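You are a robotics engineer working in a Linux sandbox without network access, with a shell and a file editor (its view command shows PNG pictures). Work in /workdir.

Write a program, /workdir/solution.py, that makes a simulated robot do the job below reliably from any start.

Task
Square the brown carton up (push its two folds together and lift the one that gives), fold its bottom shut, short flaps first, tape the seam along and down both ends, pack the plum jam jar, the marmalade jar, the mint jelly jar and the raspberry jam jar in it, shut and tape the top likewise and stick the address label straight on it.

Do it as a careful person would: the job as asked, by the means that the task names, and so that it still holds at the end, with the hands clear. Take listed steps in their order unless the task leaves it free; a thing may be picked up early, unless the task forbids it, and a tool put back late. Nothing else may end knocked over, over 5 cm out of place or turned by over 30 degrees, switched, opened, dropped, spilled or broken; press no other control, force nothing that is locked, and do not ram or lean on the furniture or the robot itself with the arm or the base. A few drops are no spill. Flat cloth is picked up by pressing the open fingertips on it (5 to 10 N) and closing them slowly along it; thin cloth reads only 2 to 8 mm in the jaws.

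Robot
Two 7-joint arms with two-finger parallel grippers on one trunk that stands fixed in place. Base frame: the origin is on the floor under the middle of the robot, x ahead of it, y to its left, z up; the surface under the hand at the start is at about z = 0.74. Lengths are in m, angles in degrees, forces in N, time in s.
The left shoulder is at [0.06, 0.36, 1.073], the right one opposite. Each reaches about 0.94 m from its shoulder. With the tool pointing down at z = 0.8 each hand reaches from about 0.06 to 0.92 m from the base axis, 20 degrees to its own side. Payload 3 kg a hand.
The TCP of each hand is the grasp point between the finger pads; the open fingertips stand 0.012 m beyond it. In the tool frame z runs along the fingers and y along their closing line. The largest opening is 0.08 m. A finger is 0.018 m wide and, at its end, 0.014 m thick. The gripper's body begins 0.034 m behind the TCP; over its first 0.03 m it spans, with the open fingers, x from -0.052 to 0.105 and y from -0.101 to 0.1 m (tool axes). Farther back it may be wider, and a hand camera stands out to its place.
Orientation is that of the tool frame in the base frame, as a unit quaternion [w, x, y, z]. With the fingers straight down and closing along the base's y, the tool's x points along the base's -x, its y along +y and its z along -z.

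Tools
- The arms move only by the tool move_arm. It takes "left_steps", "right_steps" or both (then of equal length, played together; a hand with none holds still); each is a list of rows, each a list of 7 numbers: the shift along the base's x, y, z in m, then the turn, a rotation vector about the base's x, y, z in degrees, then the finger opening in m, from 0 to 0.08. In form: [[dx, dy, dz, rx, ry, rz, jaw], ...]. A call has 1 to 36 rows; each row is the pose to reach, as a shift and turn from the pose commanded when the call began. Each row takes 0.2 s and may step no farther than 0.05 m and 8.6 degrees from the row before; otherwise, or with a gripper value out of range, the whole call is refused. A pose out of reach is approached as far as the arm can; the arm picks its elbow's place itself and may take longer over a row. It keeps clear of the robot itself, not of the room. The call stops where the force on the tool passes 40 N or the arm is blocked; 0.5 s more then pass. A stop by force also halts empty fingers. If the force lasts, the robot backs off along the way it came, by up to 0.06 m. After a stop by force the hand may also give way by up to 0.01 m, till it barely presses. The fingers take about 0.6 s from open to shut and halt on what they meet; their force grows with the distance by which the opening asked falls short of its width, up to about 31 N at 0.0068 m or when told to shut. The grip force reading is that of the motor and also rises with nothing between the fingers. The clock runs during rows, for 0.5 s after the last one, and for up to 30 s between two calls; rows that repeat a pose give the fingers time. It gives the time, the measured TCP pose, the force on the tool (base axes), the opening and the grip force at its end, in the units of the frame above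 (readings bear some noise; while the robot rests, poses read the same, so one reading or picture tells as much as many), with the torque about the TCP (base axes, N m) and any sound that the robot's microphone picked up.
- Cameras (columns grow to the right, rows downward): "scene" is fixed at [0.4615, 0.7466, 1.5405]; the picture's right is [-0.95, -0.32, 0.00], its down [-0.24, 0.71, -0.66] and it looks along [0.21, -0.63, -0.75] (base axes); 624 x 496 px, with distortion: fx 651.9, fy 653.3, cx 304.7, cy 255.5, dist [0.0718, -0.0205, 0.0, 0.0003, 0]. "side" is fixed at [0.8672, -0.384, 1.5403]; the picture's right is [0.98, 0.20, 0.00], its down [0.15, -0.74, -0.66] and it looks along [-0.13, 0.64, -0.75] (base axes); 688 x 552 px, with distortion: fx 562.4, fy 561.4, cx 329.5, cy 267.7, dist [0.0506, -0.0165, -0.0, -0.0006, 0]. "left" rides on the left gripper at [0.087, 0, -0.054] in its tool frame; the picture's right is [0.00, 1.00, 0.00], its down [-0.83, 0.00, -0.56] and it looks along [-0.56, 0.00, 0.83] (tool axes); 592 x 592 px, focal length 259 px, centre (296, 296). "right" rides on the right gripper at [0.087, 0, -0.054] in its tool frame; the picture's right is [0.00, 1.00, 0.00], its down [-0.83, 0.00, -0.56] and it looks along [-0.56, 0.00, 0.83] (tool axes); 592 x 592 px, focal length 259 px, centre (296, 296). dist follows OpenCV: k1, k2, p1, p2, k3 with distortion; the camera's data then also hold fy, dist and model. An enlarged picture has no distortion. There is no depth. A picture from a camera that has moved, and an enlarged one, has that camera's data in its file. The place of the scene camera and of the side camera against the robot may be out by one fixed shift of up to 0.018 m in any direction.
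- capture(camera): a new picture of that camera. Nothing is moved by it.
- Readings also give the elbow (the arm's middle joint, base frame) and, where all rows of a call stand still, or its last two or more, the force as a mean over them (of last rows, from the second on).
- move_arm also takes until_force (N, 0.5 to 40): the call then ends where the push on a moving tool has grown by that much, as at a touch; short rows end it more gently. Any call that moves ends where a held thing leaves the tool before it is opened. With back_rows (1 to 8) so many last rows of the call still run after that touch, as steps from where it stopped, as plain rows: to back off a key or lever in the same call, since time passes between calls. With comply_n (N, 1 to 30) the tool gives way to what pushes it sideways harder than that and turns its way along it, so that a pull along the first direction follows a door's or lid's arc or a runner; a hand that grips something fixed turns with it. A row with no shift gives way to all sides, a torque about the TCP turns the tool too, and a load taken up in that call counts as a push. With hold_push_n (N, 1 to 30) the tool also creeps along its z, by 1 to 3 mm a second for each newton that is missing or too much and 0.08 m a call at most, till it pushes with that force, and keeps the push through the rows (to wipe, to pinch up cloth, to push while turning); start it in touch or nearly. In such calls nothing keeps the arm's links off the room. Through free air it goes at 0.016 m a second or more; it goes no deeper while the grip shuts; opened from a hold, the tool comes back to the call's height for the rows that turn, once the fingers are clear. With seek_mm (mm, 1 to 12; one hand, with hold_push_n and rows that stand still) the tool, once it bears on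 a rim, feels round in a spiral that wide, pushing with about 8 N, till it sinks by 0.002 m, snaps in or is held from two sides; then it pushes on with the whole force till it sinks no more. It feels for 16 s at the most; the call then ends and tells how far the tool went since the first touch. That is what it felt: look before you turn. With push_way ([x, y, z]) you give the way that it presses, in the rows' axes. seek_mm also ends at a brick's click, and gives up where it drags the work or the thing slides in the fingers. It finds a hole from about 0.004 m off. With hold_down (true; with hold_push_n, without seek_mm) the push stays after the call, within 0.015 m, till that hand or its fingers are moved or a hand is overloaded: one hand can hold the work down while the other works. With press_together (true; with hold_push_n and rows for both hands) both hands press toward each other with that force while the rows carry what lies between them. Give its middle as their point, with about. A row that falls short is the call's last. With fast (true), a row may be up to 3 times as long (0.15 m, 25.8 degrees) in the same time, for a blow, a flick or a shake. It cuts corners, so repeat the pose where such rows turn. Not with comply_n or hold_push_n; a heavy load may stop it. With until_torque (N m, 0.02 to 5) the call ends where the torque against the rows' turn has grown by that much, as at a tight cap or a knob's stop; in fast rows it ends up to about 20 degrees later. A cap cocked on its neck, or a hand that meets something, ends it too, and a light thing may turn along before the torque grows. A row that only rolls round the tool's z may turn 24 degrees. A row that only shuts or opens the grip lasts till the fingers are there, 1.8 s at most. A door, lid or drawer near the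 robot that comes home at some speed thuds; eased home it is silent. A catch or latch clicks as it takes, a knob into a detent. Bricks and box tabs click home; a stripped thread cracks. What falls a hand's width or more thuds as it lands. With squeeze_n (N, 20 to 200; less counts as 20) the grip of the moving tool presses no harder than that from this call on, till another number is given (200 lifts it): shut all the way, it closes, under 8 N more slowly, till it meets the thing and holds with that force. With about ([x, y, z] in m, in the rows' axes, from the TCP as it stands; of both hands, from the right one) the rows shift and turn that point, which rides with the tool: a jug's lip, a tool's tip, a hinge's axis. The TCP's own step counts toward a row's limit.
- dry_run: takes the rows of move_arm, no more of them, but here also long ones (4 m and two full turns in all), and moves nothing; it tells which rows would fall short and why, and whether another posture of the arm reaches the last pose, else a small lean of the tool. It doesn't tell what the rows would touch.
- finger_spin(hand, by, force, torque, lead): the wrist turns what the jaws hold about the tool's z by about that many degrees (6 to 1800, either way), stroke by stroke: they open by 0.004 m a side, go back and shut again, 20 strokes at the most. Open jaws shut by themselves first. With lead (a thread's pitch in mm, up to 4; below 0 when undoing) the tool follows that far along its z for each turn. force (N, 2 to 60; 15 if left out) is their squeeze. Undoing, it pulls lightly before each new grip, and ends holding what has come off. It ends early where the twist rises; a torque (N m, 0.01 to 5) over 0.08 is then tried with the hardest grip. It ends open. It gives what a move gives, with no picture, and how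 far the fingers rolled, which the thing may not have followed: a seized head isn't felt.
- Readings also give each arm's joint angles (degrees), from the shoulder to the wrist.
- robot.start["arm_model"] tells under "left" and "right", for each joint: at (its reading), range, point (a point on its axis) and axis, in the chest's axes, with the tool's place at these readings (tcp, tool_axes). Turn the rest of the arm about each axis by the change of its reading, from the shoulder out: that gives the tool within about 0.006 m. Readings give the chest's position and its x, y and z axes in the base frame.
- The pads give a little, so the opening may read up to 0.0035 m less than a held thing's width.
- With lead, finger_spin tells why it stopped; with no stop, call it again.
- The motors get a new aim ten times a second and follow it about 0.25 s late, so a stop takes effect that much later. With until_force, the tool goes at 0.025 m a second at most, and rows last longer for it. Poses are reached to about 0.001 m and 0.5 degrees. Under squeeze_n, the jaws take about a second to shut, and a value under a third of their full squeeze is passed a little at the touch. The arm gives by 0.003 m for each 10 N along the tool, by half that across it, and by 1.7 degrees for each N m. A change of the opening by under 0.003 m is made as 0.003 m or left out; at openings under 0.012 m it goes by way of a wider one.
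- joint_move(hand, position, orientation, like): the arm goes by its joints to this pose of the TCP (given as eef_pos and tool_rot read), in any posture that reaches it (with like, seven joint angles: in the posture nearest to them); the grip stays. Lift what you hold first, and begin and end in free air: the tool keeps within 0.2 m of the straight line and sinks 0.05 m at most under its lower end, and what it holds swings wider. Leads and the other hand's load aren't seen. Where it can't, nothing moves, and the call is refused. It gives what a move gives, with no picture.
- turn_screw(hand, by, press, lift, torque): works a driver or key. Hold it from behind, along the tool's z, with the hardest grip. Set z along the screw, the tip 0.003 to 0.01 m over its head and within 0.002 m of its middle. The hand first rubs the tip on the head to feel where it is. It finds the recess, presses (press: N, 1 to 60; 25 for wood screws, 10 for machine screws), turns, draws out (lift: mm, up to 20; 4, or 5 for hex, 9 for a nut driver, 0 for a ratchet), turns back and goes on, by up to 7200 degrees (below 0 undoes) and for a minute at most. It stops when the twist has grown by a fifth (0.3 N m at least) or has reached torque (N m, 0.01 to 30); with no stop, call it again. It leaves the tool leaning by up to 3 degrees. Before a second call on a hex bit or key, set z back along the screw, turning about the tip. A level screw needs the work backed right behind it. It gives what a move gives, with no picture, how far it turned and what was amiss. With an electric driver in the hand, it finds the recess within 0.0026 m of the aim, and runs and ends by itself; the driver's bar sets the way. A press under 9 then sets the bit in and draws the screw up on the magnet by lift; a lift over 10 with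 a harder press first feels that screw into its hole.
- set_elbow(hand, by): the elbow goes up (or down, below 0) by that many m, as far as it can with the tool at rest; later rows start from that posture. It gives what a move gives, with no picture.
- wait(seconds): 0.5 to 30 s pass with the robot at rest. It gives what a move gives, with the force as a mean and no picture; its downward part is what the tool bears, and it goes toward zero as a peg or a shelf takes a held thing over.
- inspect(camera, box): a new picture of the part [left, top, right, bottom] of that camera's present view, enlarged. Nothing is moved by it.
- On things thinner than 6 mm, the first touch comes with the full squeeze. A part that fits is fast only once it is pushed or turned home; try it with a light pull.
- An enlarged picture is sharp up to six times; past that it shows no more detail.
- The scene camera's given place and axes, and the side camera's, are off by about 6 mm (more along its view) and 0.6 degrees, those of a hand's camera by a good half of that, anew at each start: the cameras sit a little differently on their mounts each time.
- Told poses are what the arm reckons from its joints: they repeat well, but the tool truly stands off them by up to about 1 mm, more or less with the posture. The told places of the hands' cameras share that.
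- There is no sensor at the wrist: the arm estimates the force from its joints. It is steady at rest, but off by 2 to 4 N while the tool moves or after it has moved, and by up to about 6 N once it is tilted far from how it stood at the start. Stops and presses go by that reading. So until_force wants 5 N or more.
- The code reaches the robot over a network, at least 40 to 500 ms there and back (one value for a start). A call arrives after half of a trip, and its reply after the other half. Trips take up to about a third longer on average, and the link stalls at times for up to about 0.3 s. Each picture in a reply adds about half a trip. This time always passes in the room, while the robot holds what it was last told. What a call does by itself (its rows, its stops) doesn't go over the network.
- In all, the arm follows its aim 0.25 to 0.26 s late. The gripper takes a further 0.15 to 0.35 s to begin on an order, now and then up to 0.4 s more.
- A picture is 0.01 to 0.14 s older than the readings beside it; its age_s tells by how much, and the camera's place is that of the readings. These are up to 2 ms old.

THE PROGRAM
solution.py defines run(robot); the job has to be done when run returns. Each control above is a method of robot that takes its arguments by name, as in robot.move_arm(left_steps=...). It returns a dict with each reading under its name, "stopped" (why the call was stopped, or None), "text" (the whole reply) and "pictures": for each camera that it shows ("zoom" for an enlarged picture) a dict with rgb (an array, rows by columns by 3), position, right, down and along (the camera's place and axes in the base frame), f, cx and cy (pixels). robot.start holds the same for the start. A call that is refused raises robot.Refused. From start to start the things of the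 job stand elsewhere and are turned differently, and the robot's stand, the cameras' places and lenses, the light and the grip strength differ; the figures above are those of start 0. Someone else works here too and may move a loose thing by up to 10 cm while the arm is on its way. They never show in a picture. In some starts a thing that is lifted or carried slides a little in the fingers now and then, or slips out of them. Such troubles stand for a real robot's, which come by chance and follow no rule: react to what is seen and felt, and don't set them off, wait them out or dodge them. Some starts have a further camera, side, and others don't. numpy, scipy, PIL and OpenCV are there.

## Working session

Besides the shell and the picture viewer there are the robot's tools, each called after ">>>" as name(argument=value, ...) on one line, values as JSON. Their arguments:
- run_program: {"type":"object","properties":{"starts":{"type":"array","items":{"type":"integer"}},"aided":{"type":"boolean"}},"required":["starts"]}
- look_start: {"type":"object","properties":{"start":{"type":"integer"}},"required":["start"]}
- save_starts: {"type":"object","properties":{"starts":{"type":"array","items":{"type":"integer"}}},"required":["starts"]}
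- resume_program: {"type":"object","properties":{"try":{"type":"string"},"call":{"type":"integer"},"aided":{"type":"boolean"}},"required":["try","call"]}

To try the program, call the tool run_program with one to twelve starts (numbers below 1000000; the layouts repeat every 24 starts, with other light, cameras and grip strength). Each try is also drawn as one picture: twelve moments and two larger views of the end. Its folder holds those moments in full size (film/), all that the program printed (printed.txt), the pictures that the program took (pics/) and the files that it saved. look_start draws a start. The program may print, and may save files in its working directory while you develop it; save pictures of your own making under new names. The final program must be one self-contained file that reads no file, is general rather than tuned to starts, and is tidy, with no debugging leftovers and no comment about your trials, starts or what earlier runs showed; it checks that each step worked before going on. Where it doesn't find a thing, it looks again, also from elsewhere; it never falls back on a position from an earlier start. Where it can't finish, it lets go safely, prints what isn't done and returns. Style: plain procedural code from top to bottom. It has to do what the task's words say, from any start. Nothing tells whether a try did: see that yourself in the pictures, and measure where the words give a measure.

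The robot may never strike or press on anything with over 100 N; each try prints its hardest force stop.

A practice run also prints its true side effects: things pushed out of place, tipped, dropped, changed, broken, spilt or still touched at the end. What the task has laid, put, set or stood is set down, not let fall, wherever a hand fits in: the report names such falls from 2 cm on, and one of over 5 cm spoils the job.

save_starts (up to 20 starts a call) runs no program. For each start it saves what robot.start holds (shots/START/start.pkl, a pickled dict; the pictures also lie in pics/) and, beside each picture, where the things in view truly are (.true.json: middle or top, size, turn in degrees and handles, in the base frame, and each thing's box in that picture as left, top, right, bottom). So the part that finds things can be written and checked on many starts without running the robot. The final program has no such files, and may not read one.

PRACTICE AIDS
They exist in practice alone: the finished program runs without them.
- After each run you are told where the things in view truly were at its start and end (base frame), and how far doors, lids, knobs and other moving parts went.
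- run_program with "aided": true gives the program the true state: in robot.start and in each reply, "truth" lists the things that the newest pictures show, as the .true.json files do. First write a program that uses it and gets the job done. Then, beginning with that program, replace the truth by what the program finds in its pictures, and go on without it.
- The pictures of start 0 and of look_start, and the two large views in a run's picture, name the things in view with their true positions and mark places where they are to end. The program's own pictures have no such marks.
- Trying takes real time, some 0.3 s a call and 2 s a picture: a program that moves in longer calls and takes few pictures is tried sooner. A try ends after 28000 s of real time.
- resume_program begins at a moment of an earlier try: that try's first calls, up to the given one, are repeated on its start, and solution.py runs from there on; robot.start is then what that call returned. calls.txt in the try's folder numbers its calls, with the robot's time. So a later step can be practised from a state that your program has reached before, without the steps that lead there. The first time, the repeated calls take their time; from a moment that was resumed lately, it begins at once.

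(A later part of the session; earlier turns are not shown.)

```bash
cd /workdir && ls && wc -l fin/* && cat build.py
```

```text
__pycache__
build.py
dev.py
fin
kin.py
last.sh
layouts.pkl
lg.sh
mk.sh
mont.py
p1.py
pics
rep.py
runs
shots
solution.py
src
start0
t1.py
t2.py
t3.py
t4.py
t5.py
tools.py
v
vt.py
x1.py
x2.py
   88 fin/a_head.py
  164 fin/b_motion.py
  244 fin/c_vision.py
  163 fin/d_find.py
  724 fin/e_steps.py
   77 fin/f_run.py
 1460 total
"""build.py [final] [upto=N] [resume=RUN:CALL] [loud]"""
import sys,glob,pickle,py_compile
a=dict((x.split('=')+[1])[:2] for x in sys.argv[1:])
src=''.join(open(f).read() for f in sorted(glob.glob('/workdir/fin/*.py')))
if 'final' not in a:
    res=None
    if 'resume' in a:
        r,n=a['resume'].split(':'); st=pickle.load(open(f'/workdir/runs/{r}/dev.pkl','rb'))[1]
        k,s=st[max(c for c in st if c<=int(n))]; res=(int(n),k,pickle.dumps(s).hex())
    src+=open('/workdir/dev.py').read()+f"\nLOUD={'loud' in a}\nUPTO={a.get('upto',99)}\nRESUME={res!r}\n"
    if 'extra' in a: src+=open(a['extra']).read()
open('/workdir/solution.py','w').write(src); py_compile.compile('/workdir/solution.py',doraise=True); print('built',src.count('\n'))
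```

```bash
cd /workdir && cat fin/a_head.py fin/b_motion.py
```

```text
"""Square up, shut, tape, pack and label the brown carton with two arms and their hand cameras."""
from types import SimpleNamespace

import cv2
import numpy as np
from scipy.spatial.transform import Rotation

HANDS = ("left", "right")
SIDE = {"left": 1, "right": -1}
JARS = ("plum jam jar", "marmalade jar", "mint jelly jar", "raspberry jam jar")

# Sizes of the things, in m.
LONG, SHORT, CARD = 0.200, 0.140, 0.003     # the carton's inner length and width, the card's thickness
WALL, FLAP = 0.096, 0.071                   # the walls' height, the flaps' length
INSET, FLAP_GAP = 0.0035, 0.003             # set-back of the short flaps' creases and of all flaps' sides
CARTON_FLOOR = 0.0075                       # the height of the shut bottom's inner face
FLAT_ANGLE = 2.7                            # degrees between the walls of the flat carton
JAR_RADIUS, JAR_HEIGHT, LID_SPOT = 0.026, 0.067, 0.021
LABEL_LENGTH, LABEL_WIDTH, FEEDER_HEIGHT = 0.100, 0.060, 0.075

# The tape gun as it lies, from the middle of its roll: x toward the roller, z from the table.
ROLL_RADIUS, HUB_RADIUS, ROLL_TOP = 0.053, 0.036, 0.058
HANDLE_ENDS, HANDLE_SIDES, HANDLE_TOP = (-0.186, -0.062), (-0.0375, -0.017), 0.045
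GUN_GRIP, ROLLER = (-0.0725, -0.027, 0.029), (0.107, -0.061, 0.029)
GUN_TILT = -18      # the hand's lean on the handle at which the tail bears on the camera, so that the gun cannot droop

# Colours under white light: log(R/G), log(B/G), their spread, and the range of log brightness against the picture's.
COLOURS = {
    "card": (0.19, -0.33, 0.07, -9, 9),
    "table": (-0.14, -0.23, 0.07, -9, 9),
    "gold": (0.13, -0.48, 0.12, -9, 9),
    "red": (1.01, -0.12, 0.20, -9, 9),
    "roll": (0.38, -0.70, 0.12, -9, 9),
    "tape": (0.38, -0.62, 0.11, -9, 9),
    "paper": (0.00, -0.04, 0.07, 0.1, 9),
    "feeder": (-0.04, 0.06, 0.10, -9, -0.45),
    "plum jam jar": (0.59, 0.31, 0.18, -9, 9),
    "marmalade jar": (0.66, -0.93, 0.15, -9, 9),
    "mint jelly jar": (-0.50, -0.77, 0.18, -9, 9),
    "raspberry jam jar": (1.20, 0.12, 0.20, -9, 9),
}

S = SimpleNamespace()   # the robot, its latest readings and what has been found so far


class Failed(Exception):
    """A step could not be done."""


# ---------------------------------------------------------------- geometry

def vec(*values):
    return np.array(values, float)


def unit(v):
    return v / np.linalg.norm(v)


def sin(degrees):
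    return np.sin(np.radians(degrees))


def cos(degrees):
    return np.cos(np.radians(degrees))


def rot_x(a):
    return np.array([[1, 0, 0], [0, cos(a), -sin(a)], [0, sin(a), cos(a)]])


def rot_y(a):
    return np.array([[cos(a), 0, sin(a)], [0, 1, 0], [-sin(a), 0, cos(a)]])


def rot_z(a):
    return np.array([[cos(a), -sin(a), 0], [sin(a), cos(a), 0], [0, 0, 1]])


def tool_axes(fingers, camera):
    """The tool's orientation from the way its fingers point and the side its camera is on."""
    return np.column_stack([camera, np.cross(fingers, camera), fingers])


X, Y, Z = np.eye(3)
DOWN = tool_axes(-Z, -X)


# ---------------------------------------------------------------- moving the arms
# A pose is (position, orientation, opening); a part that is None or left out stays as it is.
# A fourth part gives the length of the steps by which it is approached.

# Arm postures, as joint angles, for a hand that points down with its camera toward the robot, outward or away.
CAMERA_NEAR = (5, 0, 5, 118, 0, 62, 10)
CAMERA_OUT = (5, 10, 8, 105, 15, 62, -85)
CAMERA_FAR = (20, 25, 10, 100, 0, 50, -140)


def position(hand):
    return np.array(S.reading[hand + "_eef_pos"])


def orientation(hand):
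    return Rotation.from_quat(np.roll(S.reading[hand + "_tool_rot"], -1)).as_matrix()


def opening(hand):
    return S.reading[hand + "_width"]


def reset_aim(hand):
    """The arm drops its commanded pose for the measured one after a stop; keep in step with it."""
    S.aim[hand] = (position(hand), orientation(hand), S.aim[hand][2])


def turn_between(a, b):
    return Rotation.from_matrix(b @ a.T).as_rotvec(degrees=True)


def rows_through(targets, step, turn):
    """Per hand, the poses in small steps along straight lines through its targets; the hands keep in time."""
    rows = {hand: [S.aim[hand]] for hand in targets}
    for k in range(max(map(len, targets.values()))):
        legs = {}
        for hand, poses in targets.items():
            old, new = rows[hand][-1], (*poses[min(k, len(poses) - 1)], None, None, None)
            point, axes, jaws, pace = (was if wanted is None else wanted for was, wanted in zip((*old, step), new))
            legs[hand] = (old, point - old[0], turn_between(old[1], axes), jaws, pace)
        count = int(np.ceil(max(max(np.linalg.norm(shift) / pace, np.linalg.norm(spin) / turn, 1) - 1e-9
                                for _, shift, spin, _, pace in legs.values())))
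        for hand, (old, shift, spin, jaws, _) in legs.items():
            for share in np.arange(1, count + 1) / count:
                spun = Rotation.from_rotvec(share * spin, degrees=True).as_matrix()
                rows[hand].append((old[0] + share * shift, spun @ old[1], jaws))
    return {hand: poses[1:] for hand, poses in rows.items()}


def move(left=None, right=None, step=0.045, turn=8, hold=0, exact=True, **options):
    """Take one or both hands to a pose, or through a list of poses; gives the reply.

    step and turn: the most per row. hold: rows to stand still at the end. exact: falling short is a failure.
    """
    targets = {hand: poses if isinstance(poses, list) else [poses]
               for hand, poses in zip(HANDS, (left, right)) if poses is not None}
    rows = {hand: poses + poses[-1:] * hold for hand, poses in rows_through(targets, step, turn).items()}
    while any(rows.values()):
        steps = {hand + "_steps": [[*map(float, p - S.aim[hand][0]), *map(float, turn_between(S.aim[hand][1], r)), float(j)]
                                   for p, r, j in poses[:36]] for hand, poses in rows.items()}
        S.reading = S.robot.move_arm(**steps, **options)
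        for hand, poses in rows.items():
            S.aim[hand], rows[hand] = poses[:36][-1], poses[36:]
        if S.reading["stopped"]:
            for hand in HANDS:
                reset_aim(hand)
            if "until_force" in options and "as was asked" in S.reading["stopped"]:
                break
            if "left the tool" in S.reading["stopped"]:
                S.holding = None
            raise Failed(S.reading["stopped"])
        for hand in rows:
            if hand + " hand out of reach" in S.reading["text"]:
                short = np.linalg.norm(position(hand) - S.aim[hand][0])
                reset_aim(hand)
                if exact and short > 0.015:
                    raise Failed(f"the {hand} hand cannot reach its pose")
    return S.reading


def move_hand(hand, poses, **options):
    return move(**{hand: poses}, **options)


def move_both(poses_of, **options):
    """poses_of(side) gives the poses of the left (1) and of the right (-1) hand."""
    return move(poses_of(1), poses_of(-1), **options)


def set_jaws(hand, width):
    move_hand(hand, (None, None, width), hold=2)


def shifted(hand, *shift):
    return (S.aim[hand][0] + vec(*shift),)


def above(pose, height):
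    return (pose[0] + height * Z, *pose[1:])


def slowly(pose, step=0.01):
    return (*pose, None, None)[:3] + (step,)


def wait(seconds):
    S.reading = S.robot.wait(seconds=seconds)


def swing(hand, pose, posture):
    """Go through free air to a pose by the joints, ending near the given posture."""
    quaternion = np.roll(Rotation.from_matrix(pose[1]).as_quat(), 1)
    try:
        S.reading = S.robot.joint_move(hand=hand, position=pose[0].tolist(), orientation=quaternion.tolist(),
                                       like=list(posture))
    except S.robot.Refused as refusal:
        raise Failed(f"the {hand} arm cannot change its posture: {refusal}") from None
    reset_aim(hand)
    if S.reading["stopped"]:
        raise Failed(S.reading["stopped"])


def travel(poses, posture):
    """Take hands that are in free air to their poses: straight if they are near the posture, else by the joints."""
    for hand, pose in poses.items():
        off = np.abs(np.array(S.reading[hand + "_joint angles"]) - posture)
        if off[:6].max() > 45 or off[6] > 130:
            swing(hand, pose, posture)
    move(**poses, hold=1, exact=False)


def withdraw(*hands):
    """Lift hands straight up, then out to their own side, clear above everything on the table."""
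    lifted, aside = {}, {}
    for hand in hands:
        x, y, z = S.aim[hand][0]
        top = max(z, S.table + 0.36)
        lifted[hand] = (vec(x, y, min(top, z + 0.14)),)
        aside[hand] = (vec(min(x, S.edge + 0.11), SIDE[hand] * max(SIDE[hand] * y, 0.2), top),)
    for poses in (lifted, aside):
        if any(np.linalg.norm(poses[hand][0] - S.aim[hand][0]) > 0.02 for hand in hands):
            move(**poses, exact=False)


def park(*hands):
    withdraw(*hands)
    travel({hand: (vec(S.edge - 0.08, SIDE[hand] * 0.46, S.table + 0.36), DOWN, 0.08) for hand in hands}, CAMERA_NEAR)


def by_tip(point, axes, jaws, edge=0):
    """The pose that puts the fingertips at a point: their middle (0), their camera-side edge (1) or the other edge (-1)."""
    return point - axes @ vec(0.009 * edge, 0, 0.012), axes, jaws


def sideways(side, lean):
    """Pointing down, the camera to the left (1) or right (-1), leaning that way by some degrees."""
    return rot_x(-side * lean) @ rot_z(-side * 90) @ DOWN


def endways(end, lean):
    """Pointing down, the camera away from the robot (1) or toward it (-1), leaning that way by some degrees."""
    return rot_y(end * lean) @ rot_z(90 + 90 * end) @ DOWN
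```

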